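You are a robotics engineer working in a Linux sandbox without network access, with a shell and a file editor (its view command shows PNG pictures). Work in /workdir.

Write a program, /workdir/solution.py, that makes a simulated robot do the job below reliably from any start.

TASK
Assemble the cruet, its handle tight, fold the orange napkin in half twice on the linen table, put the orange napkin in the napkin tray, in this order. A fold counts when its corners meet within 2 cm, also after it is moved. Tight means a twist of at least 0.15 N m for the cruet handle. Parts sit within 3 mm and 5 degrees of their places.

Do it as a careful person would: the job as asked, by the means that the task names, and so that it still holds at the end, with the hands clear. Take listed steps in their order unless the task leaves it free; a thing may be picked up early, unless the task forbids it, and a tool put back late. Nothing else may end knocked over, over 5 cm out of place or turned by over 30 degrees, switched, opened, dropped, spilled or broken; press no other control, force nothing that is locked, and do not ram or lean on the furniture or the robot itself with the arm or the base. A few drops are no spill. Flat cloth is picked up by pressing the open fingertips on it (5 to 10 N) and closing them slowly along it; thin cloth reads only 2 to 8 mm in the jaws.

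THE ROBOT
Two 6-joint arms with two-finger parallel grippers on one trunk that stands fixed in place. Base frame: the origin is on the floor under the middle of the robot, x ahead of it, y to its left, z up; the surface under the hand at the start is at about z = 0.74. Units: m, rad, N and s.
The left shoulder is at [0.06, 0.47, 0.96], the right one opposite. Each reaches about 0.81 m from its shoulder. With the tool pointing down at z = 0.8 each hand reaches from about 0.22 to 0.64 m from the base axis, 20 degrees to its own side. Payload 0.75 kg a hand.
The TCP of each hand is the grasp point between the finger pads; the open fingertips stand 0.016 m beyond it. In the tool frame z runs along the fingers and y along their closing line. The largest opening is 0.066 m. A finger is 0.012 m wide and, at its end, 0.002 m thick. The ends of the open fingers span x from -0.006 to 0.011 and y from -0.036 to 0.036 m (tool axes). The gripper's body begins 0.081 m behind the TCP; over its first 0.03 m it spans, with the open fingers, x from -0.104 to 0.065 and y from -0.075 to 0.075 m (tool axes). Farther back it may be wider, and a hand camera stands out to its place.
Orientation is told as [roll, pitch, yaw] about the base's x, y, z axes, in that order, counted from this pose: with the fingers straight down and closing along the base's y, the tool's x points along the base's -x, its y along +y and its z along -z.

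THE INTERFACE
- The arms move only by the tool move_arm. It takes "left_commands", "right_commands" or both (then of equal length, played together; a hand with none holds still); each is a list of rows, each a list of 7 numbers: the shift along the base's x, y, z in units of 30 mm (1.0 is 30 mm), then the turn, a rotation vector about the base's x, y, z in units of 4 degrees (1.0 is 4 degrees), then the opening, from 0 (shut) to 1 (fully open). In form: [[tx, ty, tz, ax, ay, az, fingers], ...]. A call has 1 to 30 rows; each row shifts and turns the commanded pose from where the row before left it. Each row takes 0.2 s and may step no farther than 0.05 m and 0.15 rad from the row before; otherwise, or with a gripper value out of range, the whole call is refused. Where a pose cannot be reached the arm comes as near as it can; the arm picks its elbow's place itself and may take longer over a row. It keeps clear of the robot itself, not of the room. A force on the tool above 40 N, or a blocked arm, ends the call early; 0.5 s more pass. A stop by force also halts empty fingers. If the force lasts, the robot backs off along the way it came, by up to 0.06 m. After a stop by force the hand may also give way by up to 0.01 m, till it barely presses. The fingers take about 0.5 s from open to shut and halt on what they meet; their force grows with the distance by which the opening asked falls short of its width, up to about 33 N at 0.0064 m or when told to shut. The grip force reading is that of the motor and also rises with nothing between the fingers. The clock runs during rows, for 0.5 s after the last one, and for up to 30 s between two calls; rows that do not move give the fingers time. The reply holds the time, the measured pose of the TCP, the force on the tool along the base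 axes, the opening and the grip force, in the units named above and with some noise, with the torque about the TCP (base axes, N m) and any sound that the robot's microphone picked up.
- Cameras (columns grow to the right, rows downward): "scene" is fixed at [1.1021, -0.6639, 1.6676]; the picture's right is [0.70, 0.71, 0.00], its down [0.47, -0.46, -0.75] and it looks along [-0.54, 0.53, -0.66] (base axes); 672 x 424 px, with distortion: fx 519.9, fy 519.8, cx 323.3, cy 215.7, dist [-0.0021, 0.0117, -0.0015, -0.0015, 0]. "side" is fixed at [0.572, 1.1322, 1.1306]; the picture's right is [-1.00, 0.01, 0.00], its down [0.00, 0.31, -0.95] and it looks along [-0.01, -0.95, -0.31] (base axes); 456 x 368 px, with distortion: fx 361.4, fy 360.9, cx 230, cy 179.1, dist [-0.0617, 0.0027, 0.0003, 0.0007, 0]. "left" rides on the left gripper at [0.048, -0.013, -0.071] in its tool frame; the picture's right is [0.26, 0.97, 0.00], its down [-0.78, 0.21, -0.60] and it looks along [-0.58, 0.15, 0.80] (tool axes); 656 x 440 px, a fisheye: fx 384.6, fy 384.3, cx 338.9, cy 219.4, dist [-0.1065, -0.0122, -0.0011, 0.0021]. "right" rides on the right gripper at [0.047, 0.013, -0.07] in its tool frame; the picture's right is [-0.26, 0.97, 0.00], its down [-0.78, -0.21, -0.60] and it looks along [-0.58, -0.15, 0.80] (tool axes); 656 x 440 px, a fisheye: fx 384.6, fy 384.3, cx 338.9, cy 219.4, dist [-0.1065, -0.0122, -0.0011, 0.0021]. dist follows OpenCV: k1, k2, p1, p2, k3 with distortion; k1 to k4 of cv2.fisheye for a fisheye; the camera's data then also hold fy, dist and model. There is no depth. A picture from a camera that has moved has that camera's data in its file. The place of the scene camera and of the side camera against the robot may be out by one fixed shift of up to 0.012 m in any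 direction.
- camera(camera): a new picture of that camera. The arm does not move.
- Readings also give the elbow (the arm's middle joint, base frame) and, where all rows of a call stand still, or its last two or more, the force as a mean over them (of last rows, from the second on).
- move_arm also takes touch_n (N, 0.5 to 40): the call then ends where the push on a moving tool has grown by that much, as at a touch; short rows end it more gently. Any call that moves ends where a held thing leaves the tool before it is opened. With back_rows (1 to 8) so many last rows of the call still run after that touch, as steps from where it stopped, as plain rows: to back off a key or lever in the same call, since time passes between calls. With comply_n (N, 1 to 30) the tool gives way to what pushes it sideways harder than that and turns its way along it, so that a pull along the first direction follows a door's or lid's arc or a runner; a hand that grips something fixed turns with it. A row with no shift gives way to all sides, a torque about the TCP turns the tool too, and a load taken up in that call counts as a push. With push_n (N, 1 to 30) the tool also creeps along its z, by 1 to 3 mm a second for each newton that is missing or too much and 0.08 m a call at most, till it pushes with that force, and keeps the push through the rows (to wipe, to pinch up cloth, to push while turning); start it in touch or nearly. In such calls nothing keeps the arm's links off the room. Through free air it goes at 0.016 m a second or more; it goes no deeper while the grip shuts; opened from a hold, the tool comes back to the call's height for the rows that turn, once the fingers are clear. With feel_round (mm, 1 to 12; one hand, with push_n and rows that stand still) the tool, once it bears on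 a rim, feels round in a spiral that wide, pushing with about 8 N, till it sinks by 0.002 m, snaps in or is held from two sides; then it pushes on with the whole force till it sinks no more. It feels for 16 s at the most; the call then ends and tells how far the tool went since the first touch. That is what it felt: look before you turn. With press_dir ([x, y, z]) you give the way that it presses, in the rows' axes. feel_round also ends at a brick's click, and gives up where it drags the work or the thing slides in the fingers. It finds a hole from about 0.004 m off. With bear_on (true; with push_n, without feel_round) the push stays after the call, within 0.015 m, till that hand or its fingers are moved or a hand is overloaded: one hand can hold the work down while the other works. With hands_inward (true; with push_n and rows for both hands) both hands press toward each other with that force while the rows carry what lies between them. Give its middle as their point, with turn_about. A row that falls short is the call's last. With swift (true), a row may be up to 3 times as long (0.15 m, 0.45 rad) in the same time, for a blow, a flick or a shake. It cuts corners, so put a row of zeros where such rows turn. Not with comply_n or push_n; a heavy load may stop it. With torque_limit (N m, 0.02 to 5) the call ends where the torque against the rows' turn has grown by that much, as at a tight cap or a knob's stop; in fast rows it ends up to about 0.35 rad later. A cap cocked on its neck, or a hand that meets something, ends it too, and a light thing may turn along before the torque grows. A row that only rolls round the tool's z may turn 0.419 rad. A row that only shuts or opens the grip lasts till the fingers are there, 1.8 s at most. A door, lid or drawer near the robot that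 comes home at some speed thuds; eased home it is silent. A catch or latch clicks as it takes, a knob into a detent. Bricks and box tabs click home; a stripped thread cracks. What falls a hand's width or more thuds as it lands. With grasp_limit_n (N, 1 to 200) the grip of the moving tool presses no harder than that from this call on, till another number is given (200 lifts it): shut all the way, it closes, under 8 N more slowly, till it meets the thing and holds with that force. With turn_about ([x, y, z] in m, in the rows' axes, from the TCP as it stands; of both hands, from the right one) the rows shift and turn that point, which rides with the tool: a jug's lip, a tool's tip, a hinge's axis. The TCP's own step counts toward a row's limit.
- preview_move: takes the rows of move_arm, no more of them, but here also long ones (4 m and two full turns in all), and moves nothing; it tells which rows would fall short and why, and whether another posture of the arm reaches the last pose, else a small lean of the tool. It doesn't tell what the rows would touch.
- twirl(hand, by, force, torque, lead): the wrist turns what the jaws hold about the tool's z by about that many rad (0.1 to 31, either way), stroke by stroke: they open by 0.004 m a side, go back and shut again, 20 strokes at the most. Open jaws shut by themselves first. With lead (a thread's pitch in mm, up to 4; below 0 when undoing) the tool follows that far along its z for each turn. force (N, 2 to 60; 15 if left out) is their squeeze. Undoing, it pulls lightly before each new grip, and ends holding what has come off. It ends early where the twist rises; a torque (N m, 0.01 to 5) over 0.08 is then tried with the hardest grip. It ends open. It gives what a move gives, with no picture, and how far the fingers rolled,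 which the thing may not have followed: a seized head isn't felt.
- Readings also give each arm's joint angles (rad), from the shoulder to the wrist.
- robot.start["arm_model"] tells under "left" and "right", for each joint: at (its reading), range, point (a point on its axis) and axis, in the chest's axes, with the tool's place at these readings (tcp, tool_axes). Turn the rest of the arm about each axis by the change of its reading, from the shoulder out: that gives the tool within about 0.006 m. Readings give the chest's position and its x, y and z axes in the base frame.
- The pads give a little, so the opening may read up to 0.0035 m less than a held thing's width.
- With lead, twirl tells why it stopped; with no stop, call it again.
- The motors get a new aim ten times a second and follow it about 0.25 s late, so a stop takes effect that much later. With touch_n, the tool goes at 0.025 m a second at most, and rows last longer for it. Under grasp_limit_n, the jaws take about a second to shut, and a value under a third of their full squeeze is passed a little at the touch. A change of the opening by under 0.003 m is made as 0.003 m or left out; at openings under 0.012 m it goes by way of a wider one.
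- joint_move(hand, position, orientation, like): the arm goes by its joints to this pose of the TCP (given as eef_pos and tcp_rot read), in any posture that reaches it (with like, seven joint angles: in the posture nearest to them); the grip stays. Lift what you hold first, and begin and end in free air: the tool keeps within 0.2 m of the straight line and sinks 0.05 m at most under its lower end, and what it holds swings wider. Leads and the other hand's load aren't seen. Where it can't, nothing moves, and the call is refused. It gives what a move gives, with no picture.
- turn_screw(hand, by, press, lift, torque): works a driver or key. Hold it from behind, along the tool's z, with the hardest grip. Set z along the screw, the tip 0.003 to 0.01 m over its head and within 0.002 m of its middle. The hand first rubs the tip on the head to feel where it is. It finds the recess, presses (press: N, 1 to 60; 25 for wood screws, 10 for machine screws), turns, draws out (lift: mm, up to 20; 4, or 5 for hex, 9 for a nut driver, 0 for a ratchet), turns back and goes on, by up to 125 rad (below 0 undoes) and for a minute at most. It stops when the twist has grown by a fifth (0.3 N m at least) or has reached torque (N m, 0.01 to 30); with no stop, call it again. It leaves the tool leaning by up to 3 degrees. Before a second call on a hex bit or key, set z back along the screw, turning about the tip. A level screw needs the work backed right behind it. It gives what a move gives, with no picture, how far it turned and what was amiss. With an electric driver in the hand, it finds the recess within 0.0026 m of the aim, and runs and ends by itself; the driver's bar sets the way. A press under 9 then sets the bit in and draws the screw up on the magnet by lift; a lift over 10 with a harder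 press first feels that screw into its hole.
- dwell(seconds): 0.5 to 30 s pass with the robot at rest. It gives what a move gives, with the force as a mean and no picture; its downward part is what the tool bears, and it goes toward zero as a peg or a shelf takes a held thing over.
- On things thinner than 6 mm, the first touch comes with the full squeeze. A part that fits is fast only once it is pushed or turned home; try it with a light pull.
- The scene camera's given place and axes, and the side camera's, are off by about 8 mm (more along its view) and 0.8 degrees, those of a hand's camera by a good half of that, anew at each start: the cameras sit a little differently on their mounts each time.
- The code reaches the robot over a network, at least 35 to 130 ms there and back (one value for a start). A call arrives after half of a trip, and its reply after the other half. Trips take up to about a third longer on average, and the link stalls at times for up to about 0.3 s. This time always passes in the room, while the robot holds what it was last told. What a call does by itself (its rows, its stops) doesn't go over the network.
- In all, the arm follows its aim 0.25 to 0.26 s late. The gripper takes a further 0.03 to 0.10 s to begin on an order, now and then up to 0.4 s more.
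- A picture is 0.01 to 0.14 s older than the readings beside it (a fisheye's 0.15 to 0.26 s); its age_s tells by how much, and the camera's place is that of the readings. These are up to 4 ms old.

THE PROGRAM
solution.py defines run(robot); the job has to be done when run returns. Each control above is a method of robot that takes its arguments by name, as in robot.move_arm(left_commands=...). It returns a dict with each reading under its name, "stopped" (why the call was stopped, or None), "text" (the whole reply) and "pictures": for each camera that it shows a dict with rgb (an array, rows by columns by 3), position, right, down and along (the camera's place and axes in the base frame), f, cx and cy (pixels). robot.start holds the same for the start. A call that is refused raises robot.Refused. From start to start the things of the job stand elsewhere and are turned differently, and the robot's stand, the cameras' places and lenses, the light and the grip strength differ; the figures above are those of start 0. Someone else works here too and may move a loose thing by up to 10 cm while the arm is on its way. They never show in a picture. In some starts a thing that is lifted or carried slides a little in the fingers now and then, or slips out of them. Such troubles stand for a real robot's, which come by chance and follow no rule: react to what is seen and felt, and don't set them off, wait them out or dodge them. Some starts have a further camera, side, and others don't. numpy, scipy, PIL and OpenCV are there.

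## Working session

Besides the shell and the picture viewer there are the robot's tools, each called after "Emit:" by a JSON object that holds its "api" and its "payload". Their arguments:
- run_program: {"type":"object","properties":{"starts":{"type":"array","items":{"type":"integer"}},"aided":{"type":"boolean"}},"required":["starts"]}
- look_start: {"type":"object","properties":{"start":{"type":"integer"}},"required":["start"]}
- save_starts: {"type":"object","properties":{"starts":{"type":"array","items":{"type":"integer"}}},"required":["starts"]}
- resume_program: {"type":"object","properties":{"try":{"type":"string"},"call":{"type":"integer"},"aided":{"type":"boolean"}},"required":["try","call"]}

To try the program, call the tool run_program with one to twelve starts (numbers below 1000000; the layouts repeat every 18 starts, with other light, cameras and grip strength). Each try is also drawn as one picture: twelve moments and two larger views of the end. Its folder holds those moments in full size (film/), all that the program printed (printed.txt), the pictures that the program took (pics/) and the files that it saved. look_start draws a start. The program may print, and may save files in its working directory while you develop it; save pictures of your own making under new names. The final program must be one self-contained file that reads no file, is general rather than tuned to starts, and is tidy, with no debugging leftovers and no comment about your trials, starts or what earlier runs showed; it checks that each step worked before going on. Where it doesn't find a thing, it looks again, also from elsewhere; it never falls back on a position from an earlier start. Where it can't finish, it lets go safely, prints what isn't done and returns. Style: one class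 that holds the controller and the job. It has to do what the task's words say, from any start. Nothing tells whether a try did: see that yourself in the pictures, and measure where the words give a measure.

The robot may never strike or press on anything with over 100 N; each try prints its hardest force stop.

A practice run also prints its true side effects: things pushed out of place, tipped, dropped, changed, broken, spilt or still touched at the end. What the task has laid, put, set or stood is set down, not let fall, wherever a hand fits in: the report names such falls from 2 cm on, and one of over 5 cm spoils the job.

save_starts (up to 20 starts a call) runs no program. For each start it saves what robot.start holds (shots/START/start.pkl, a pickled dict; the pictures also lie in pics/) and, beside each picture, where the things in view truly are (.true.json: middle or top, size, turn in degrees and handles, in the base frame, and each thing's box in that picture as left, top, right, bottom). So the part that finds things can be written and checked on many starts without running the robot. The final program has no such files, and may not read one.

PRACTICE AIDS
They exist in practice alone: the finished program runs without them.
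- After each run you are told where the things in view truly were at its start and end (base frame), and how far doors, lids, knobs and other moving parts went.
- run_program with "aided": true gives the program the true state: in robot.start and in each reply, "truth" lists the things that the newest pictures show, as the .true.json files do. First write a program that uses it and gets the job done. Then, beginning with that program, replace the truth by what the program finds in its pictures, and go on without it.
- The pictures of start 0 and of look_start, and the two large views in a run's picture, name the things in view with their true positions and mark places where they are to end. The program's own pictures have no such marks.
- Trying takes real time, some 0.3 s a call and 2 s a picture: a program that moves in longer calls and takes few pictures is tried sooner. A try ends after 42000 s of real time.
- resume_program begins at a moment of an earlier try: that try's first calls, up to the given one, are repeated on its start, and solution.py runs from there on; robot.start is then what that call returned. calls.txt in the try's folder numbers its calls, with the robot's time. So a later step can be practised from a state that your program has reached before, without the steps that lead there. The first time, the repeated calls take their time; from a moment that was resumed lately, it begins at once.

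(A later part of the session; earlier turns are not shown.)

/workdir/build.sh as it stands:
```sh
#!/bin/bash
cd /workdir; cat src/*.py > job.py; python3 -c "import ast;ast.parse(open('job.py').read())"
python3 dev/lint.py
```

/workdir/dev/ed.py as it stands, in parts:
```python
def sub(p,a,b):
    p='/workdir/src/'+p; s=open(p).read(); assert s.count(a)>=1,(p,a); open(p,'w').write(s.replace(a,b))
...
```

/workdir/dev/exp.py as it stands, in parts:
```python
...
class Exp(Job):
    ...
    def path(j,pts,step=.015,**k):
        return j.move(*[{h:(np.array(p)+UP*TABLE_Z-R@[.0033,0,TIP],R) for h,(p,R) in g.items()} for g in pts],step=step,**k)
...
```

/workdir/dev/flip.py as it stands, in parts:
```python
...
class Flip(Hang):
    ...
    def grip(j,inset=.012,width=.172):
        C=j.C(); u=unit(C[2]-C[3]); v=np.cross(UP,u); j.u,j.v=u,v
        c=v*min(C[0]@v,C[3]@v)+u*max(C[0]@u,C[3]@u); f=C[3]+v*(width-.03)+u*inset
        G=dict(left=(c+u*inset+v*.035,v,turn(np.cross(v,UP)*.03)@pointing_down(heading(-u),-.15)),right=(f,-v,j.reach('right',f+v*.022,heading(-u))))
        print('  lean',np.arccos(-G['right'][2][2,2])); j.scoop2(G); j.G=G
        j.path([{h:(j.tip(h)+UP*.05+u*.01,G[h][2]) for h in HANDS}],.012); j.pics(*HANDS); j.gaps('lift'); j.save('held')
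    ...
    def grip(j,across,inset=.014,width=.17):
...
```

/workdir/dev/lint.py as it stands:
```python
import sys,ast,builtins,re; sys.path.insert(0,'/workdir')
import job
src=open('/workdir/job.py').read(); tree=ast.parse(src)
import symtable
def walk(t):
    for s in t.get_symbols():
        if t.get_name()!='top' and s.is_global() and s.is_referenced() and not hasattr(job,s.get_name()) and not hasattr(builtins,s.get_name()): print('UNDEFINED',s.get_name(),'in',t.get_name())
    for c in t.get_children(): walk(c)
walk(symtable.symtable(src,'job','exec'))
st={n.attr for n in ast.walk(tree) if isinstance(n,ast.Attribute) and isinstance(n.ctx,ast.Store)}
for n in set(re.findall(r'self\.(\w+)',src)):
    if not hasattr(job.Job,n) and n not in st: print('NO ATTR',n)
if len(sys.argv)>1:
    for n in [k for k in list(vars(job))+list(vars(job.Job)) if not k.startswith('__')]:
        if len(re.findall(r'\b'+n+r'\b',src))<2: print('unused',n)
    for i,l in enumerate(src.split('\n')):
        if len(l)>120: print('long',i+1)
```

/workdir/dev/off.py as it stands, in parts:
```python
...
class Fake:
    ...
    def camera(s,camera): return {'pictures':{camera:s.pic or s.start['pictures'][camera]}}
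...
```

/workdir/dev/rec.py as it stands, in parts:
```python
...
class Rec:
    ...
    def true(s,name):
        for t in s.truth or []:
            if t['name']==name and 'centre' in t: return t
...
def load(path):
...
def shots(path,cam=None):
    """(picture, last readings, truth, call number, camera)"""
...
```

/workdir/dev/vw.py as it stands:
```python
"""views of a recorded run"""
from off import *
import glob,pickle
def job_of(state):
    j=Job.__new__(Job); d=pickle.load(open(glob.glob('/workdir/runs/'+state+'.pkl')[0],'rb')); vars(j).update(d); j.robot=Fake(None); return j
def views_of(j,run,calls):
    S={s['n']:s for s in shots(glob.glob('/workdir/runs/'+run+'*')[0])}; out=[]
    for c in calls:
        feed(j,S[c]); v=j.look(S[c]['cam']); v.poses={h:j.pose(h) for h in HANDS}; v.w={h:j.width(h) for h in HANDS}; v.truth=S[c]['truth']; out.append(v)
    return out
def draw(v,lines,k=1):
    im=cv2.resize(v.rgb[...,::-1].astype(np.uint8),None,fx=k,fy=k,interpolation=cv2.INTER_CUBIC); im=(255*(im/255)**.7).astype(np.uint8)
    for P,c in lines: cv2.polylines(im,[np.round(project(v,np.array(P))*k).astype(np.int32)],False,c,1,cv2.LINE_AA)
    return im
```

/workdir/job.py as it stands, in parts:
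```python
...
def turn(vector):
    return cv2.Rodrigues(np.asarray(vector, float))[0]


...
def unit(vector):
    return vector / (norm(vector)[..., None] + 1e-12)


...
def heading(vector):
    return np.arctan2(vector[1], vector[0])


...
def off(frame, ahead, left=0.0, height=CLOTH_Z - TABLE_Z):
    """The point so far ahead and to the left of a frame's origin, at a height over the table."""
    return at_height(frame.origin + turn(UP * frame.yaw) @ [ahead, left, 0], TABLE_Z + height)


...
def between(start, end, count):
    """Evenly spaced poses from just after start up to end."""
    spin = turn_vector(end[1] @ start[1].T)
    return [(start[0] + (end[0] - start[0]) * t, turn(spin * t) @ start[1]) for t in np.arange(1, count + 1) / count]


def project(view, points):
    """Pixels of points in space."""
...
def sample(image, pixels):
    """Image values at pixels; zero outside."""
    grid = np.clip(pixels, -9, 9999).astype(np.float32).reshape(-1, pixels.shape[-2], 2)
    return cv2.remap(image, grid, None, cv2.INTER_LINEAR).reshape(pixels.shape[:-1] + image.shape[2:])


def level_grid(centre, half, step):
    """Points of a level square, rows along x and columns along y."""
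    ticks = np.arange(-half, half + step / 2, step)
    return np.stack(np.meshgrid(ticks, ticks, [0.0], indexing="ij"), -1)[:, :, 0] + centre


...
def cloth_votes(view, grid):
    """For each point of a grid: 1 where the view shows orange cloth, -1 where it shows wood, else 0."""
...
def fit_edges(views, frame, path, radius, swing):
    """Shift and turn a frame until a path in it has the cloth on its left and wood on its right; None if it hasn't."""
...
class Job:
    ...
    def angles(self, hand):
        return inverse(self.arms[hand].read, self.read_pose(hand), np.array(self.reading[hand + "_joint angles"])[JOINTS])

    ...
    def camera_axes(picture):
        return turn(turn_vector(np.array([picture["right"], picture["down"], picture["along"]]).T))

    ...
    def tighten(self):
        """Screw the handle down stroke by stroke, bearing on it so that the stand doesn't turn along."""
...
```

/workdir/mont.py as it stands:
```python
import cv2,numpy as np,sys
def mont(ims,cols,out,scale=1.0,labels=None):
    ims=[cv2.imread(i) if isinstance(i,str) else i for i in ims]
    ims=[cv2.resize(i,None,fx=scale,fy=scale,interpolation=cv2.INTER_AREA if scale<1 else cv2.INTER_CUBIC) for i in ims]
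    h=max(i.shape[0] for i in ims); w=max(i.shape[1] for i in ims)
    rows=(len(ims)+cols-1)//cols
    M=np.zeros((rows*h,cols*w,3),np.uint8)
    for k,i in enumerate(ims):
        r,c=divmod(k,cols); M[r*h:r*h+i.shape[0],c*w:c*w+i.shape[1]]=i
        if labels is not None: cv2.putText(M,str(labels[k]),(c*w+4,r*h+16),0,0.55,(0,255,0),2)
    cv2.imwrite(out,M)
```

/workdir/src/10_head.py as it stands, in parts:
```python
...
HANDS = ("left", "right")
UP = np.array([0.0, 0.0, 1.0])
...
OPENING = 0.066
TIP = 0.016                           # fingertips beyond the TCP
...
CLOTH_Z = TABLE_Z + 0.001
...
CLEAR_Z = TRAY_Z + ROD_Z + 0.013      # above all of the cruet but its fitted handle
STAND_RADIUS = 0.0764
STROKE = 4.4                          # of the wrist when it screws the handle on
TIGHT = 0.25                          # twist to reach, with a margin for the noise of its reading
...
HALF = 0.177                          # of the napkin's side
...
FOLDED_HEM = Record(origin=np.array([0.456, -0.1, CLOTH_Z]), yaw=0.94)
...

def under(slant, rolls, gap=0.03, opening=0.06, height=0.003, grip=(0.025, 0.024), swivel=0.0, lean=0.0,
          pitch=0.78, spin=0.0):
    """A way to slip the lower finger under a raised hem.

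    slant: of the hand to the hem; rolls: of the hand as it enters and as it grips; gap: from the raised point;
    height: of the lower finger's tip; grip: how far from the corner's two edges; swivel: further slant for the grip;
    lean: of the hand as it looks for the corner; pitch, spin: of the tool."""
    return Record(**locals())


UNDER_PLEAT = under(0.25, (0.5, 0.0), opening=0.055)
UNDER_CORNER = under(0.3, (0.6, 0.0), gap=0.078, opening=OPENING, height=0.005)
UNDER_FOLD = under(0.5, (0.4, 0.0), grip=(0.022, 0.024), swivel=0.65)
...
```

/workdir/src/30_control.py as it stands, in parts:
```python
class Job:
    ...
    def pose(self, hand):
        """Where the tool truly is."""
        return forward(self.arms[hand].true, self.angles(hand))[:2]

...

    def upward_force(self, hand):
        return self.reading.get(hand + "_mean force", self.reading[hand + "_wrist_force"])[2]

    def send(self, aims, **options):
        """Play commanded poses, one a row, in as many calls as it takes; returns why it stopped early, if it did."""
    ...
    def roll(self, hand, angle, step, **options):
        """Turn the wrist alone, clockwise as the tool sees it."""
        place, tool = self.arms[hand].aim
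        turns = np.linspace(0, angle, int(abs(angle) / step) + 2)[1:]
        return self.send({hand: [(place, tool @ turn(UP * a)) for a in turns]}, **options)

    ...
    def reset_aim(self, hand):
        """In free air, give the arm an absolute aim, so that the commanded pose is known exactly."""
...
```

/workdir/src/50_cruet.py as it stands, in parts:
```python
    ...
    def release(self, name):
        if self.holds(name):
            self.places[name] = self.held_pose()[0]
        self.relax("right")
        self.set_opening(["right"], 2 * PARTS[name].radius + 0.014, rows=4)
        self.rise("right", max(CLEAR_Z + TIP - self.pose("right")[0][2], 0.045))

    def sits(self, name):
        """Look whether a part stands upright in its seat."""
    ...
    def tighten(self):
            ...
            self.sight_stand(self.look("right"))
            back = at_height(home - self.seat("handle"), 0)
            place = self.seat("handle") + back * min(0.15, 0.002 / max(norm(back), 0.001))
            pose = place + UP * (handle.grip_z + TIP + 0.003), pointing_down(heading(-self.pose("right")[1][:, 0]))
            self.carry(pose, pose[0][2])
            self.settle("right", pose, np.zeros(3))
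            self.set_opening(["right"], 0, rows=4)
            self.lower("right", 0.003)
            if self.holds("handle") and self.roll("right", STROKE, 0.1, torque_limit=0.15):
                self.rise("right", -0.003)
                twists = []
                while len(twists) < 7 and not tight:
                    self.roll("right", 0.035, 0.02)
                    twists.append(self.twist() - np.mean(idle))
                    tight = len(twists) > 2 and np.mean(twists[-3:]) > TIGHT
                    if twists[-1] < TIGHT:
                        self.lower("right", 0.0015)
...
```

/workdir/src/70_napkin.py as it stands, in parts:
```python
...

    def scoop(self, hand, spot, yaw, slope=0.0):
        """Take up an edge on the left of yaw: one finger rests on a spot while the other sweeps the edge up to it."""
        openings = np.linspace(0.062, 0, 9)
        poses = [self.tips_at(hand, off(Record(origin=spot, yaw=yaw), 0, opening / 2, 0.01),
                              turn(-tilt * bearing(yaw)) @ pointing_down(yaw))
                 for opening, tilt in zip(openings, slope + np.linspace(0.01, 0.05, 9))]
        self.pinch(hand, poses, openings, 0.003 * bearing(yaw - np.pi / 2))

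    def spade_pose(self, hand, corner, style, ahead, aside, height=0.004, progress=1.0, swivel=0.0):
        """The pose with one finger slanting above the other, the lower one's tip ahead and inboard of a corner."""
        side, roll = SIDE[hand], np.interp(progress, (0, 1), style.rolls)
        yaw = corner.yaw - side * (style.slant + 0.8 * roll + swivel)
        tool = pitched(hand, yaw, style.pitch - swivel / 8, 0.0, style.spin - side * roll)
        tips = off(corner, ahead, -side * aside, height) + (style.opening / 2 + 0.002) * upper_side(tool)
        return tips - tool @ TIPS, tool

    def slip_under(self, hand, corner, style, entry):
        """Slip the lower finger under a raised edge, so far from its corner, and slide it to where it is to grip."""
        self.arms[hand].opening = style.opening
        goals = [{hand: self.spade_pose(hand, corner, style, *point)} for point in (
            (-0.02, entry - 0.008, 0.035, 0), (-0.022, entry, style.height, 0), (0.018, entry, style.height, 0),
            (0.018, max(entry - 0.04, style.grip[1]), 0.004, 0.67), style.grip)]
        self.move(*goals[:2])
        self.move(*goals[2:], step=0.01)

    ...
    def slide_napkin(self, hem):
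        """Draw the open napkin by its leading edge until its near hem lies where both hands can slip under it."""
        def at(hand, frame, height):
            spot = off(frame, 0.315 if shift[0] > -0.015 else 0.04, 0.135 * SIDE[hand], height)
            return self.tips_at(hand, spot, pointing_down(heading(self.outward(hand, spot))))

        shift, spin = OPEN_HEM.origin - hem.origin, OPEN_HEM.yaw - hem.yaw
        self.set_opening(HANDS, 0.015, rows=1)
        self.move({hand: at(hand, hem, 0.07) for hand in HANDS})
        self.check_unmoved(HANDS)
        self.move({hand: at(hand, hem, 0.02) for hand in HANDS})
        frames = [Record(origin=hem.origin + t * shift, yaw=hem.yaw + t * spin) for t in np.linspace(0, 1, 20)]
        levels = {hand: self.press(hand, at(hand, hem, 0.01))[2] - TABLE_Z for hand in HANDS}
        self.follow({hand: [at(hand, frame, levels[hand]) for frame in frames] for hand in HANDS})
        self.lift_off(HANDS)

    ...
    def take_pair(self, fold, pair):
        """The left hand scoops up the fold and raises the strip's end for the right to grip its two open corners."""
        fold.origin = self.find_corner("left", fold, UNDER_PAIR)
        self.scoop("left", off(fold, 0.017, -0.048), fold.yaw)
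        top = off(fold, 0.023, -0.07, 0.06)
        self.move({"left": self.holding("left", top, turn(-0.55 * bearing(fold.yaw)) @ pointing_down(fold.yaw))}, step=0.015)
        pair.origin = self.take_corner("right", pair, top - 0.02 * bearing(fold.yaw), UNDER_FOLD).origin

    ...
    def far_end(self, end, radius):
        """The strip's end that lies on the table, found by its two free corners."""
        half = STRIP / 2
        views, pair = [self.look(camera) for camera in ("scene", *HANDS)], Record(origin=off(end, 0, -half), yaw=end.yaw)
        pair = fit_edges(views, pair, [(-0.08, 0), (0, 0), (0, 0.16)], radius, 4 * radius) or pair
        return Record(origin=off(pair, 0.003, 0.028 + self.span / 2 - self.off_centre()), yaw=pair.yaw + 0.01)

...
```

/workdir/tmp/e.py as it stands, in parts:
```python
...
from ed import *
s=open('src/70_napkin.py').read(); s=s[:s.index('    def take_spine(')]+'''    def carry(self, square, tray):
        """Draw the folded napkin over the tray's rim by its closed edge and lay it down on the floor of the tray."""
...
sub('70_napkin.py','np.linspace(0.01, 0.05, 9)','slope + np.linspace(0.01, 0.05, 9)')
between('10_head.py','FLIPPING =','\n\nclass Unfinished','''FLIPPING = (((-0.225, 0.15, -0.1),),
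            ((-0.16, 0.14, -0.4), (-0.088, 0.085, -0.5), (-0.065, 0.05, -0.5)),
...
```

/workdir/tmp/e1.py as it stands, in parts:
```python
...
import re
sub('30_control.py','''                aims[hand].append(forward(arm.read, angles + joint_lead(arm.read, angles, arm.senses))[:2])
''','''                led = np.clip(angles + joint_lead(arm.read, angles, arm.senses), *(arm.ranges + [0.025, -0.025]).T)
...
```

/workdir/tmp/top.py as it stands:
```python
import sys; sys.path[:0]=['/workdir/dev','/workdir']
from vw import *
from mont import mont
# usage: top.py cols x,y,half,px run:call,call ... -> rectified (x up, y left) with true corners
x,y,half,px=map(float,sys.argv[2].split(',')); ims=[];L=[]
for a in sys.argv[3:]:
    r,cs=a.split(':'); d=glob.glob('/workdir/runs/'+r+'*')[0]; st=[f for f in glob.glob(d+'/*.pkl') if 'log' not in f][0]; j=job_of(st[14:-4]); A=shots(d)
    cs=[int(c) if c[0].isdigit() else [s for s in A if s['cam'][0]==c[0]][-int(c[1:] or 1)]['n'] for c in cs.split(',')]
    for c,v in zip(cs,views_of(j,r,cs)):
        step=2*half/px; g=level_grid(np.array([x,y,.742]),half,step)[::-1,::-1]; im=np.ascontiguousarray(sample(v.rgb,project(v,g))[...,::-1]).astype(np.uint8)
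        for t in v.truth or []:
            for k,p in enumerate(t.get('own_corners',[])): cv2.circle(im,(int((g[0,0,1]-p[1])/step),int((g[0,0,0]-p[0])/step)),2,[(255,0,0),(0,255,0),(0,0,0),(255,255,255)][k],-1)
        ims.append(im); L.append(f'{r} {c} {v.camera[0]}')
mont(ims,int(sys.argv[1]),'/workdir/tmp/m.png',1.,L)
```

```bash
cd /workdir && cat > tmp/t2.py <<'E'
import sys,re; sys.path[:0]=['/workdir/dev','/workdir']
from vw import *
for r in sys.argv[1:]:
  for d in sorted(glob.glob('runs/'+r+'*')):
    m=re.search(r'\[(\d+)-(\d+)\] tighten.*\], ([-\d.]+)\), \(\[.*\], ([-\d.]+)\)',open(d+'/out.txt').read())
    if not m: continue
    lo,hi=int(m[1]),int(m[2]); out=[]; on=False; prev=None; idle=[]
    for name,kw,q in load(d):
        if name=='move_arm' and lo<=q['n']<=hi:
            c=np.array(kw['right_commands']); a=q['right_joint angles'][6]
            if 'torque grew' in (q['stopped'] or ''): on=True; out.append('|'); a0=a
            if abs(c[:,5].sum())>20 and not q['stopped']: idle.append(int(100*q['right_wrist_torque'][2]))
            if on and c[-1,6]>0: on=False
            if on: out.append(f"{'r' if abs(c[:,5].sum())>.4 else ''}{(a-a0)*100:.0f}:{q['right_wrist_torque'][2]*100:.0f}/{q['right_wrist_force'][2]:.0f}")
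    print(d[5:],'rel',(float(m[3])-float(m[4]))%360,'stand',m[4],*out,'free',idle[-5:])
E
python3 tmp/t2.py 122 142 143
```

```text
122_start11 rel 30.0 stand -92.0 | r0:-48/2 -0:-27/3 r1:43/2 r5:42/4 r8:55/2 r7:-15/-10 free [12, -15, 19, 17, -16]
122_start12 rel 32.0 stand -94.0 | r0:-42/3 -0:-26/1 r1:41/1 r4:38/-0 r8:46/1 r7:-12/-9 free [13, -13, 14, 14, -14]
122_start15 rel 32.0 stand -94.0 | r0:-36/1 -2:-23/2 r-1:35/1 -0:28/2 r3:36/-0 3:21/3 r7:30/2 8:17/3 r11:31/2 11:21/3 r13:51/6 r18:49/6 r18:-37/-7 free [20, -11, 22, 19, -10]
122_start16 rel 39.0 stand -94.0 | r0:-45/0 -1:-30/2 r-0:47/2 r4:49/4 r7:49/3 r7:-29/-7 free [8, -15, 13, 15, -12]
122_start4 rel 46.0 stand -90.0 | r0:-28/2 -0:-25/1 r0:34/2 1:21/4 r4:38/3 r7:37/3 r6:-23/-9 free [18, -14, 18, 20, -10]
142_start19 rel 39.0 stand -92.0 | r0:-40/3 -1:-28/2 r-0:49/2 r3:49/2 r6:50/2 r6:-32/-6 free [18, -18, 21, 16, -15]
142_start21 rel 46.0 stand -92.0 | r0:-26/1 -1:-24/-1 r0:25/-0 1:17/2 r4:29/1 4:19/3 r8:34/2 r11:43/1 r10:-19/-10 free [17, -4, 15, 17, -9]
142_start23 rel 25.0 stand -95.0 | r0:-34/-1 -0:-6/0 r1:33/-0 2:31/2 r5:36/1 r8:36/1 r7:-27/-10 free [15, -15, 9, 19, -14]
142_start27 rel 37.0 stand -95.0 | r0:-41/1 -0:-8/2 r1:49/3 r4:50/4 r9:43/3 9:-33/-8 free [15, -5, 12, 13, -7]
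142_start30 rel 38.0 stand -91.0 | r0:-37/0 -0:-1/4 r1:49/2 r4:46/2 r8:44/2 r8:-30/-9 free [14, -13, 11, 18, -13]
142_start34 rel 28.0 stand -90.0 | r0:-37/1 -0:-24/3 r1:35/3 1:29/4 r4:46/3 r8:43/2 8:-13/-6 free [11, -12, 20, 11, -6]
143_start18 rel 40.0 stand -92.0 | r0:-26/2 -1:-24/2 r1:40/2 r4:42/4 r7:42/3 7:-19/-8 free [21, -9, 15, 11, -6]
143_start20 rel 35.0 stand -172.0 | r0:-49/2 -0:-26/2 r0:46/2 r4:44/2 r7:38/1 8:30/5 r8:-29/-7 free [19, -18, 30, 67, -7]
143_start22 rel 28.0 stand -91.0 | r0:-40/2 -0:-2/3 r1:50/1 r4:52/1 r8:50/1 r7:-29/-9 free [11, -11, 18, 13, -11]
143_start27 rel 32.0 stand -93.0 | r0:-35/-0 -1:-23/1 r1:33/1 1:23/3 r5:38/4 r8:41/3 r8:-20/-4 free [16, -7, 18, 16, -10]
143_start29 rel 24.0 stand -94.0 | r0:-56/1 -1:-25/3 r-0:47/2 r3:41/-0 r7:43/-0 r7:-36/-10 free [11, -15, 8, 14, -14]
143_start30 rel 30.0 stand -94.0 | r0:-46/2 -0:-27/2 r1:37/2 r5:35/1 r8:34/1 9:28/2 8:-29/-9 free [16, -9, 15, 16, -10]
```

```bash
cd /workdir && cat > tmp/p1.py <<'E'
import sys; sys.path[:0]=['/workdir/dev']
from ed import *
sub('10_head.py','STROKE = 4.4 ','STROKE = 4.0 ')
sub('50_cruet.py','self.roll("right", STROKE, 0.1, torque_limit=0.15)','self.roll("right", STROKE, 0.135, torque_limit=0.15)')
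sub('50_cruet.py','''max(CLEAR_Z + TIP - self.pose("right")[0][2], 0.045))
''','''max(CLEAR_Z + TIP - self.pose("right")[0][2], 0.045))
        self.reset_aim("right")
''')
sub('70_napkin.py','off(fold, 0.017, -0.048), fold.yaw)','off(fold, 0.017, -0.048), fold.yaw, -0.025)')
sub('70_napkin.py','def scoop(self, hand, spot, yaw, slope=0.0)','def scoop(self, hand, spot, yaw, slope)')
sub('70_napkin.py','0.028 + self.span / 2','0.021 + self.span / 2')
sub('30_control.py','''    def upward_force(self, hand):
        return self.reading.get(hand + "_mean force", self.reading[hand + "_wrist_force"])[2]

''','')
E
python3 tmp/p1.py; ./build.sh; cat dev/vw.py; cat > tmp/v1.py <<'E'
import sys; sys.path[:0]=['/workdir/dev','/workdir']
from vw import *
from mont import mont
r=sys.argv[1]; cs=[int(c) for c in sys.argv[2].split(',')]
d=glob.glob('/workdir/runs/'+r+'*')[0]; st=[f for f in glob.glob(d+'/*.pkl') if 'log' not in f][0]; j=job_of(st[14:-4]); ims=[];ims2=[]
g=level_grid(np.array([.5,.05,CLOTH_Z]),.45,.0027)[::-1,::-1]
for v in views_of(j,r,cs):
    ims.append(np.ascontiguousarray(sample(v.rgb,project(v,g))[...,::-1]).astype(np.uint8)); ims2.append(np.repeat((cloth_votes(v,g)*127+128).astype(np.uint8)[...,None],3,2))
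mont(ims+ims2,len(cs),'/workdir/tmp/m.png',1.,[str(c) for c in cs*2])
E
python3 tmp/v1.py 143_start29 235,236,237,241
```

```text
"""views of a recorded run"""
from off import *
import glob,pickle
def job_of(state):
    j=Job.__new__(Job); d=pickle.load(open(glob.glob('/workdir/runs/'+state+'.pkl')[0],'rb')); vars(j).update(d); j.robot=Fake(None); return j
def views_of(j,run,calls):
    S={s['n']:s for s in shots(glob.glob('/workdir/runs/'+run+'*')[0])}; out=[]
    for c in calls:
        feed(j,S[c]); v=j.look(S[c]['cam']); v.poses={h:j.pose(h) for h in HANDS}; v.w={h:j.width(h) for h in HANDS}; v.truth=S[c]['truth']; out.append(v)
    return out
def draw(v,lines,k=1):
    im=cv2.resize(v.rgb[...,::-1].astype(np.uint8),None,fx=k,fy=k,interpolation=cv2.INTER_CUBIC); im=(255*(im/255)**.7).astype(np.uint8)
    for P,c in lines: cv2.polylines(im,[np.round(project(v,np.array(P))*k).astype(np.int32)],False,c,1,cv2.LINE_AA)
    return im
```

View /workdir/tmp/m.png

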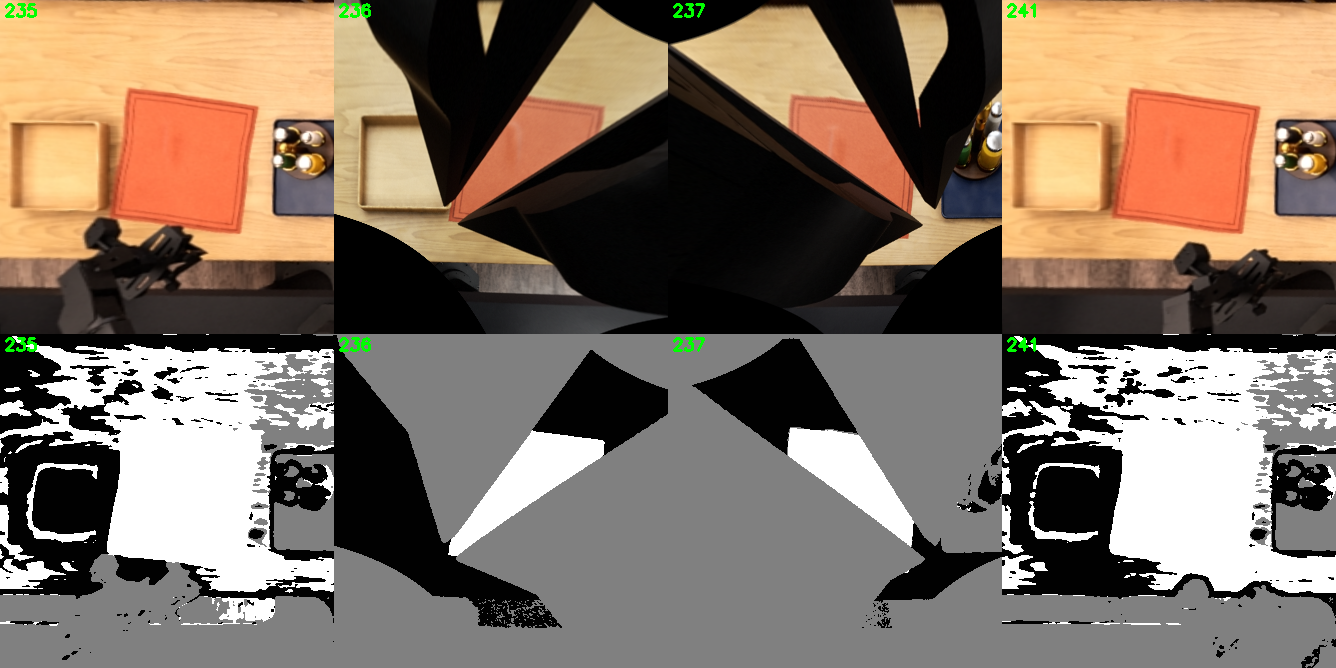

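Emit:
{"api": "save_starts", "payload": {"starts": [100,101,102,103,104,105,106,107,108,109,110,111,112,113,114,115,116,117,118,119]}}

```text
shots/100: start.pkl, pics/000_scene.true.json, pics/000_right.true.json, pics/000_left.true.json, pics/000_side.true.json
shots/101: start.pkl, pics/000_scene.true.json, pics/000_right.true.json, pics/000_left.true.json, pics/000_side.true.json
shots/102: start.pkl, pics/000_scene.true.json, pics/000_right.true.json, pics/000_left.true.json, pics/000_side.true.json
shots/103: start.pkl, pics/000_scene.true.json, pics/000_right.true.json, pics/000_left.true.json, pics/000_side.true.json
shots/104: start.pkl, pics/000_scene.true.json, pics/000_right.true.json, pics/000_left.true.json, pics/000_side.true.json
shots/105: start.pkl, pics/000_scene.true.json, pics/000_right.true.json, pics/000_left.true.json, pics/000_side.true.json
shots/106: start.pkl, pics/000_scene.true.json, pics/000_right.true.json, pics/000_left.true.json, pics/000_side.true.json
shots/107: start.pkl, pics/000_scene.true.json, pics/000_right.true.json, pics/000_left.true.json, pics/000_side.true.json
shots/108: start.pkl, pics/000_scene.true.json, pics/000_right.true.json, pics/000_left.true.json, pics/000_side.true.json
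shots/109: start.pkl, pics/000_scene.true.json, pics/000_right.true.json, pics/000_left.true.json, pics/000_side.true.json
shots/110: start.pkl, pics/000_scene.true.json, pics/000_right.true.json, pics/000_left.true.json, pics/000_side.true.json
shots/111: start.pkl, pics/000_scene.true.json, pics/000_right.true.json, pics/000_left.true.json, pics/000_side.true.json
shots/112: start.pkl, pics/000_scene.true.json, pics/000_right.true.json, pics/000_left.true.json, pics/000_side.true.json
shots/113: start.pkl, pics/000_scene.true.json, pics/000_right.true.json, pics/000_left.true.json, pics/000_side.true.json
shots/114: start.pkl, pics/000_scene.true.json, pics/000_right.true.json, pics/000_left.true.json, pics/000_side.true.json
shots/115: start.pkl, pics/000_scene.true.json, pics/000_right.true.json, pics/000_left.true.json, pics/000_side.true.json
shots/116: start.pkl, pics/000_scene.true.json, pics/000_right.true.json, pics/000_left.true.json, pics/000_side.true.json
shots/117: start.pkl, pics/000_scene.true.json, pics/000_right.true.json, pics/000_left.true.json, pics/000_side.true.json
shots/118: start.pkl, pics/000_scene.true.json, pics/000_right.true.json, pics/000_left.true.json, pics/000_side.true.json
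shots/119: start.pkl, pics/000_scene.true.json, pics/000_right.true.json, pics/000_left.true.json, pics/000_side.true.json
```

```bash
cd /workdir && cat > tmp/c1.py <<'E'
import sys,json; sys.path[:0]=['/workdir/dev','/workdir']
from vw import *
def items():
  for f in sorted(glob.glob('/workdir/shots/*/start.pkl'),key=lambda f:int(f.split('/')[-2])):
    s=pickle.load(open(f,'rb')); d=f[:-9]; T=json.load(open(glob.glob(d+'pics/*scene.true.json')[0])); T=T if isinstance(T,list) else T['things']
    C=np.array([t for t in T if 'orange' in t['name']][0]['own_corners'])
    for cam in ('scene','left','right'):
        p=s['pictures'][cam]; rgb=np.asarray(p['rgb'],np.float32)
        v=Record(camera=cam,rgb=rgb,focal=np.array([p['f'],p.get('fy',p['f'])]),centre=np.array([p['cx'],p['cy']]),dist=np.array(p.get('dist',[0.]*5)),fisheye=p.get('model')=='fisheye',place=np.array(p['position']),axes=Job.camera_axes(p),free=np.pad(np.ones(np.array(rgb.shape[:2])-8,np.float32),4))
        yield d.split('/')[-2],v,C
g=level_grid(np.array([.55,.0,CLOTH_Z]),.29,.004)
def inside(C):
    return np.min([((g-a)@np.cross(UP,unit(b-a))) for a,b in zip(C,np.roll(C,-1,0))],0)
if __name__=='__main__':
  rows=[]
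  for n,v,C in items():
    px=project(v,g); rgb=sample(cv2.GaussianBlur(v.rgb,(0,0),.8),px); h,s,val=np.moveaxis(cv2.cvtColor(rgb/255,cv2.COLOR_RGB2HSV),-1,0); h=(h+60)%360-60
    ok=(sample(v.free,px)>.99)&(val>.35)&(s>.2); I=inside(C); c=ok&(I>.035); w=ok&(I<-.035)&(g[...,1]>-.22)
    if c.sum()>100 and w.sum()>100: rows.append((np.median(h[w]),f"{n}{v.camera[0]} c{np.median(h[c]):.0f}/{np.percentile(h[c],97):.0f} R{np.median(rgb[c,0]):.0f} s{np.percentile(s[c],3)*100:.0f} w{np.percentile(h[w],3):.0f}/{np.median(h[w]):.0f} R{np.median(rgb[w,0]):.0f}"))
  rows.sort(); print(len(rows)); print('; '.join(r[1] for r in rows[:14]+rows[14:-14:8]+rows[-14:]))
E
python3 tmp/c1.py
```

```text
113
115r c16/20 R234 s68 w28/31 R203; 0l c16/17 R227 s70 w28/32 R224; 9s c14/15 R212 s67 w29/32 R200; 113l c16/17 R196 s67 w29/33 R191; 110l c15/17 R210 s62 w30/33 R185; 110r c16/18 R254 s65 w31/33 R174; 115s c16/24 R206 s60 w30/33 R175; 119l c14/15 R236 s63 w28/33 R236; 113s c15/16 R220 s65 w29/33 R209; 8r c23/28 R247 s61 w31/34 R155; 14r c15/31 R235 s51 w31/34 R220; 3l c14/20 R199 s64 w28/34 R191; 3s c15/23 R229 s62 w28/34 R215; 102l c14/16 R212 s62 w31/34 R204; 102s c14/17 R204 s66 w31/34 R194; 14s c15/17 R203 s63 w31/35 R194; 114l c15/17 R204 s59 w32/36 R194; 0r c16/18 R222 s65 w33/37 R228; 109r c17/19 R241 s59 w34/37 R245; 13l c18/20 R239 s63 w32/37 R238; 109s c17/18 R211 s62 w34/38 R205; 5r c15/16 R207 s62 w36/38 R197; 11s c15/17 R197 s60 w33/39 R196; 13s c18/19 R194 s63 w36/39 R198; 16l c19/21 R232 s55 w34/40 R247; 108l c16/18 R202 s62 w36/41 R197; 1s c17/19 R204 s57 w34/41 R199; 15l c16/17 R187 s60 w35/42 R182; 10s c19/21 R200 s69 w33/42 R202; 104l c17/20 R255 s51 w31/42 R254; 108s c16/17 R207 s66 w37/42 R209; 111r c19/21 R210 s64 w37/42 R206; 106l c17/19 R254 s57 w30/43 R254; 11r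 c16/18 R171 s57 w41/43 R170; 2r c16/18 R197 s53 w39/44 R195; 16r c20/30 R225 s44 w41/46 R233; 11l c17/18 R222 s53 w38/48 R217; 101r c20/24 R255 s53 w40/53 R254; 107l c17/20 R198 s45 w41/59 R190
```

```bash
cd /workdir && cp job.py tmp/job_143.py && cat > tmp/p2.py <<'E'
import sys; sys.path[:0]=['/workdir/dev']
from ed import *
between('20_geom.py','def coloured(','    return {"gold"','''def hsv(rgb):
    """Hue (degrees, with the reds around 0), saturation and value of pixels."""
    converted = cv2.cvtColor(rgb.reshape(1, -1, 3).astype(np.float32) / 255, cv2.COLOR_RGB2HSV).reshape(rgb.shape)
    hue, saturation, value = np.moveaxis(converted, -1, 0)
    return (hue + 60) % 360 - 60, saturation, value


def coloured(rgb, colour):
    """Which pixels are of the named colour."""
    hue, saturation, value = hsv(rgb)
''')
between('20_geom.py','def cloth_votes(','    cloth = (hue > 3)','''def parting_hue(view):
    """A hue between those that the napkin and the table have in this camera's colours."""
    hue, saturation, value = hsv(view.rgb[::4, ::4])
    cloth, wood = [np.median(np.r_[hue[(hue > low) & (hue < high) & (saturation > least) & (value > 0.4)], [usual] * 50])
                   for low, usual, high, least in ((5, 16, 25, 0.5), (27, 38, 70, 0.25))]
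    return 0.35 * cloth + 0.65 * wood


def cloth_votes(view, grid):
    """For each point of a grid: 1 where the view shows orange cloth, -1 where it shows wood, else 0."""
    pixels = project(view, grid)
    rgb = sample(cv2.GaussianBlur(view.rgb, (0, 0), 0.8), pixels)
    hue, saturation, value = hsv(rgb)
    exposure = rgb[..., 0] / max(222.0, np.percentile(view.rgb[..., 0], 99.5))
    limit = np.minimum(np.interp(exposure, [0.3, 0.55, 0.9, 0.96, 1.0], [20, 22.5, 27, 29.5, 35]), parting_hue(view))
''')
E
cat dev/ed.py; python3 tmp/p2.py; ./build.sh; cat > tmp/c2.py <<'E'
import sys; sys.path[:0]=['/workdir/tmp']
from c1 import *
import job_143,job
def runs():
  for d in sorted(glob.glob('/workdir/runs/14[23]_*')):
    r=d[14:]; j=job_of(r+'/cruet'); n=int(re.search(r'SAVED cruet call (\d+)',open(d+'/out.txt').read())[1])
    for v in views_of(j,r,[s['n'] for s in shots(d) if n<s['n']<n+12]):
        t=[t for t in v.truth if 'own_corners' in t and 'orange' in t['name']]
        if t: yield r[9:],v,np.array(t[0]['own_corners'])
import itertools,re
out=[]
for n,v,C in itertools.chain(items(),runs()):
    I=inside(C); e=[]
    for f in (job_143.cloth_votes,job.cloth_votes):
        V=f(v,g); c=(V!=0)&(I>.035); w=(V!=0)&(I<-.035)&(g[...,1]>-.22)&(g[...,1]<.2)
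        e+=[100*(V[c]<0).sum()/max(c.sum(),100),100*(V[w]>0).sum()/max(w.sum(),100)]
    if max(e)>1.5: out.append(f'{n}{v.camera[0]} '+'%.0f %.0f -> %.0f %.0f'%tuple(e))
print('; '.join(out))
E
python3 tmp/c2.py
```

```text
def sub(p,a,b):
    p='/workdir/src/'+p; s=open(p).read(); assert s.count(a)>=1,(p,a); open(p,'w').write(s.replace(a,b))
def between(p,a,b,new):
    p='/workdir/src/'+p; s=open(p).read(); i=s.index(a); k=s.index(b,i+1) if b else len(s); open(p,'w').write(s[:i]+new+s[k:])
3r 2 0 -> 4 0; 7r 0 22 -> 0 22; 8s 0 0 -> 2 0; 8r 3 0 -> 3 0; 13r 0 15 -> 0 15; 14r 4 3 -> 4 3; 15r 0 3 -> 0 3; 16r 4 0 -> 4 0; 100r 0 3 -> 0 3; 103r 0 2 -> 0 2; 104r 10 0 -> 10 0; 105s 4 0 -> 4 0; 106r 0 9 -> 0 9; 110s 6 1 -> 6 1; 116s 0 2 -> 0 2; 21s 2 0 -> 2 0; 27s 0 0 -> 3 0; 27s 4 0 -> 7 0; 30s 4 0 -> 4 0; 27s 0 0 -> 4 0; 27s 2 0 -> 5 0; 27l 0 0 -> 2 0; 27r 0 0 -> 5 0; 29s 0 85 -> 0 0; 29s 0 85 -> 0 0; 30s 9 0 -> 9 0
```

```bash
cd /workdir && cat > tmp/p3.py <<'E'
import sys; sys.path[:0]=['/workdir/dev']
from ed import *
f='70_napkin.py'
sub(f,'0.315 if shift[0] > -0.015 else 0.04, 0.135 *','0.255 if shift[0] > -0.015 else 0.06, 0.135 *')
sub(f,'for frame in frames] for hand in HANDS})','for frame in frames] for hand in HANDS}, push_n=4)')
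sub(f,'by its leading edge until','by its leading half until')
sub(f,'height=0.004, progress=1.0, swivel=0.0','height=0.006, progress=1.0, swivel=0.0')
sub(f,'style.grip[1]), 0.004, 0.67)','style.grip[1]), 0.006, 0.67)')
sub('10_head.py','opening=0.06, height=0.003,','opening=0.06, height=0.005,')
sub('10_head.py','opening=OPENING, height=0.005)','opening=OPENING, height=0.007)')
E
python3 tmp/p3.py; ./build.sh; cat tmp/h1.py; cat > tmp/h2.py <<'E'
import sys,re; sys.path[:0]=['/workdir/dev','/workdir']
from vw import *
def i(v): return str(np.round(np.array(v)*1e3).astype(int).tolist()).replace(', ',',')
for d in sorted(glob.glob('/workdir/runs/14[23]_*')):
    r=d[14:]; m=re.search(r'SAVED hang call (\d+)',open(d+'/out.txt').read())
    if not m: continue
    j=job_of(r+'/hang'); V=views_of(j,r,[s['n'] for s in shots(d) if s['n']>int(m[1])][:6]); o=[]
    for views,path,sw in ((V[:3],[(0, HALF - 0.02), (0, 0.02 - HALF)],.08),(V[3:],[(0.04, HALF), (0, HALF), (0, -HALF), (0.04, -HALF)],.12)):
        C=np.array([t for t in views[0].truth if 'orange' in t['name']][0]['own_corners']); T=Record(origin=C[2:].mean(0),yaw=heading(C[3]-C[2])-np.pi/2)
        for vs in (views,views[1:]):
            f=fit_edges(vs,Record(origin=off(FOLDED_HEM, 0.003, -0.008), yaw=FOLDED_HEM.yaw + 0.015),path,.03,sw)
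            o.append(f'{f.merit:.2f}'+i([*((f.origin-T.origin)@turn(UP*T.yaw))[:2],(f.yaw-T.yaw)*.177]) if f else '-')
    print(r,*o)
E
python3 tmp/h2.py
```

```text
import sys,re; sys.path[:0]=['/workdir/dev','/workdir']
from vw import *
def i(v): return str(np.round(np.array(v)*1e3).astype(int).tolist()).replace(', ',',')
def rel(f,p): return (p-at_height(f.origin,0))@turn(UP*f.yaw)
out=[]
for d in sorted(sum([glob.glob('runs/'+r+'*') for r in sys.argv[1:]],[])):
    t=open(d+'/out.txt').read()
    if 'SAVED hang' not in t: continue
    t=t.split('SAVED hang')[1]; ns=[int(x) for x in re.findall(r'\[(\d+)\] (?:fit|NO FIT)',t)[:2]]; j=job_of(d[5:]+'/hang')
    try: V=views_of(j,d[5:],[n+k for n in ns for k in(-2,-1,0)])
    except Exception as e: print(d,e); continue
    C=[next(np.array(x['own_corners']) for v in V[k:k+3] for x in v.truth if 'own_corners' in x) for k in(0,3)]
    for v in V: v.image=None; v.rgb=v.rgb.astype(np.uint8); v.free=v.free.astype(np.uint8)
    out.append((d,V,C)); print(d[5:],*[i(rel(FOLDED_HEM,c)[[3,2],:2]) for c in C],re.search(r'fold1 (.*) z.*(top.*)',t).expand(r'\1 \2'),re.search(r'(moved \S+ \S+|NO FIT)',t)[1])
pickle.dump(out,open('tmp/hems.pkl','wb'))
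142_start19 0.33[0,7,-1] 0.33[0,7,-1] 0.33[0,5,-2] 0.33[0,5,-2]
142_start21 0.58[-5,-4,0] 0.58[-5,-4,0] 0.48[-7,-3,-2] 0.48[-7,-3,-2]
142_start23 0.41[0,-28,0] 0.39[0,-7,-1] 0.50[0,-5,0] 0.36[0,-5,0]
142_start27 0.25[-17,-29,0] - 0.41[-17,2,0] 0.34[-9,4,-10]
142_start30 0.45[-1,-5,-1] 0.45[-1,-5,-1] 0.35[4,0,7] 0.33[4,0,7]
142_start34 0.46[-2,-9,-1] 0.35[-2,0,0] 0.61[-2,-2,1] 0.47[-2,-2,1]
143_start18 0.78[-2,23,1] 0.61[-2,23,1] 0.60[-2,3,1] 0.44[-1,2,1]
143_start20 0.60[5,-4,-2] 0.45[4,1,-2] 0.53[4,0,0] 0.45[3,-1,0]
143_start22 0.64[-10,0,-1] 0.63[-10,0,-1] 0.48[-11,-1,-5] 0.47[-11,-1,-5]
143_start27 0.31[2,4,-2] - 0.48[1,-2,-2] 0.32[1,9,-2]
143_start30 0.45[-2,14,0] 0.45[-2,14,0] 0.45[-2,0,0] 0.43[-1,1,0]
```

```bash
cd /workdir && grep -n "fit\|SAVED hang" runs/142_start21/out.txt | sed -n '/hang/,+2p' | cut -c1-80; python3 tmp/top.py 3 0.47,-0.09,0.2,430 143_start22:316,317,327
```

```text
88:SAVED hang call 296
96:[300] fit 0.41 moved [6,-14] 30 true 3[5,6] 2[5,6]
104:[304] fit 0.51 moved [0,3] -37 true 3[5,2] 2[7,2]
```

View /workdir/tmp/m.png

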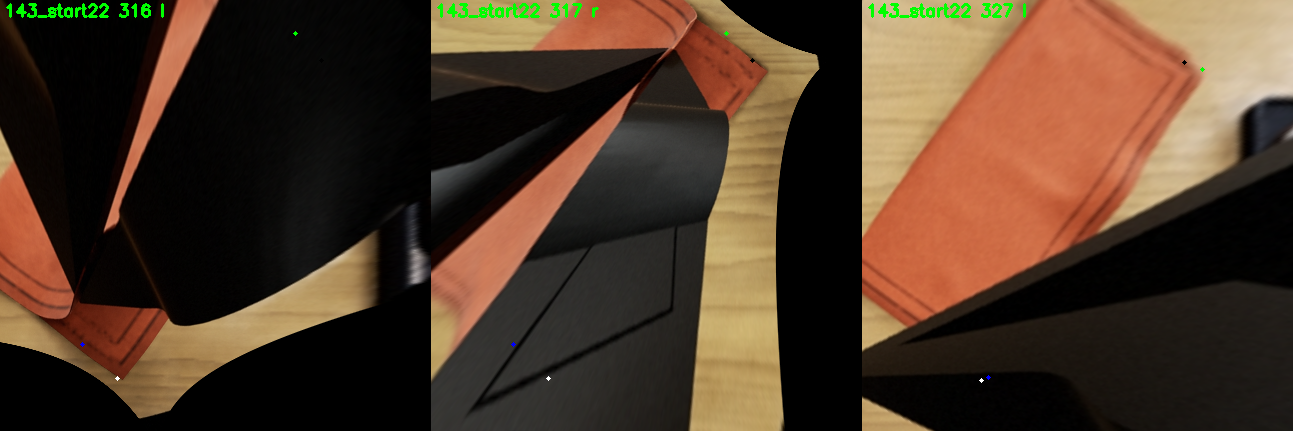

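```bash
cd /workdir && cat > tmp/h3.py <<'E'
import sys,re; sys.path[:0]=['/workdir/dev','/workdir']
from vw import *
from mont import mont
r='143_start22'; j=job_of(r+'/hang'); ims=[]
for v in views_of(j,r,[312,313,317]):
    t=[t for t in v.truth if 'orange' in t['name']][0]; C=np.array(t['own_corners']); im=draw(v,[])
    for p in project(v,C): cv2.circle(im,tuple(map(int,p)),3,(0,255,0),-1)
    for x in v.truth:
        if 'pot' in x['name'] or 'handle' in x['name']: cv2.circle(im,tuple(map(int,project(v,np.array([x['centre']]))[0])),3,(255,0,255),-1)
    print(v.camera,v.place.round(3),v.angles.round(2),t['box'],project(v,C).round(),v.w); ims.append(im)
mont(ims,3,'/workdir/tmp/m.png',.68,['312','313','317'])
print([l for l in open('runs/'+r+'/out.txt') if 'calib' in l],[ (a.mount[0].round(4),a.skew.round(3)) for a in j.arms.values()])
E
python3 tmp/h3.py
```

```text
Traceback (most recent call last):
  File "/workdir/tmp/h3.py", line 10, in <module>
    print(v.camera,v.place.round(3),v.angles.round(2),t['box'],project(v,C).round(),v.w); ims.append(im)
                                                      ~^^^^^^^
KeyError: 'box'
```

View /workdir/tmp/m.png

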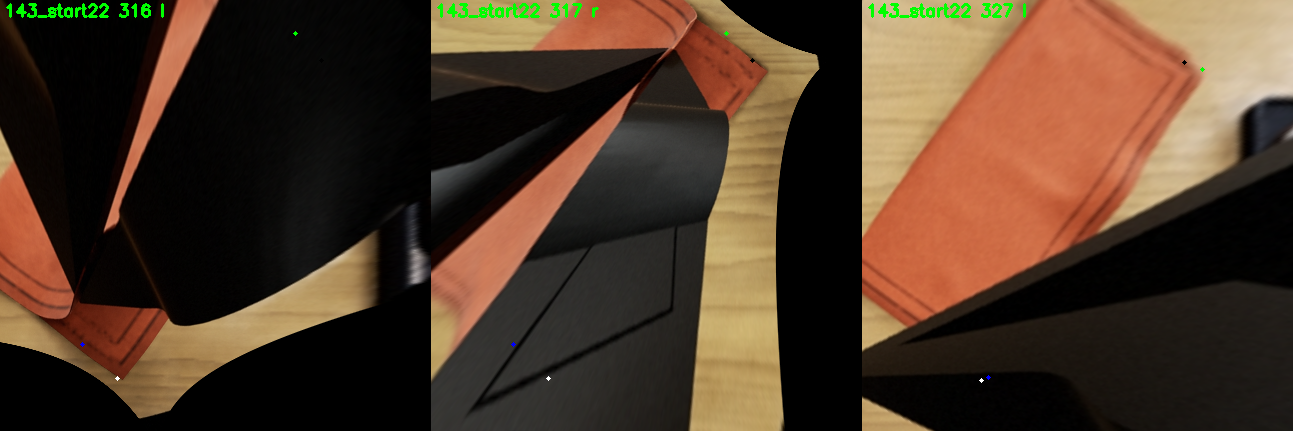

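```bash
cd /workdir && rm tmp/m.png; sed -i "s/t\['box'\],//" tmp/h3.py && python3 tmp/h3.py
```

```text
left [ 0.4  0.1  1.0] [ 0.8  0.4  1.5 -0.2  1.0  0.2] [[377.0 211.0]
 [241.0 411.0]
 [157.0 230.0]
 [133.0 -50.0]] {'left': 0.0014, 'right': 0.0014}
right [ 0.7 -0.2  1.0] [ 0.5  1.0  0.6  0.7  0.7 -2.5] [[ 342.0  490.0]
 [ 340.0  153.0]
 [ 733.0  179.0]
 [ 571.0  451.0]] {'left': 0.0014, 'right': 0.0014}
right [ 0.6 -0.2  0.9] [ 0.4  1.1  0.7  0.4  1.1 -2.3] [[ 416.0  466.0]
 [ 329.0  151.0]
 [ 516.0   79.0]
 [ 476.0  427.0]] {'left': 0.0014, 'right': 0.0014}
["calib 1.0 [ 0.2 -0.3  0.1 -0.9  1.6  3.7] [ 0.4 -0.1 -0.4 -1.1 -2.  -2.2] [('s', 4), ('l', 3), ('r', 4), ('l', 1), ('r', 4), ('l', 4), ('r', 7), ('l', 1), ('r', 3), ('l', 2), ('r', 2), ('l', 2)]\n"] [(array([ 0.0, -0.0, -0.1]), array([-0.0,  0.0, -0.0])), (array([ 0.1,  0.0, -0.1]), array([ 0.0,  0.0, -0.0]))]
```

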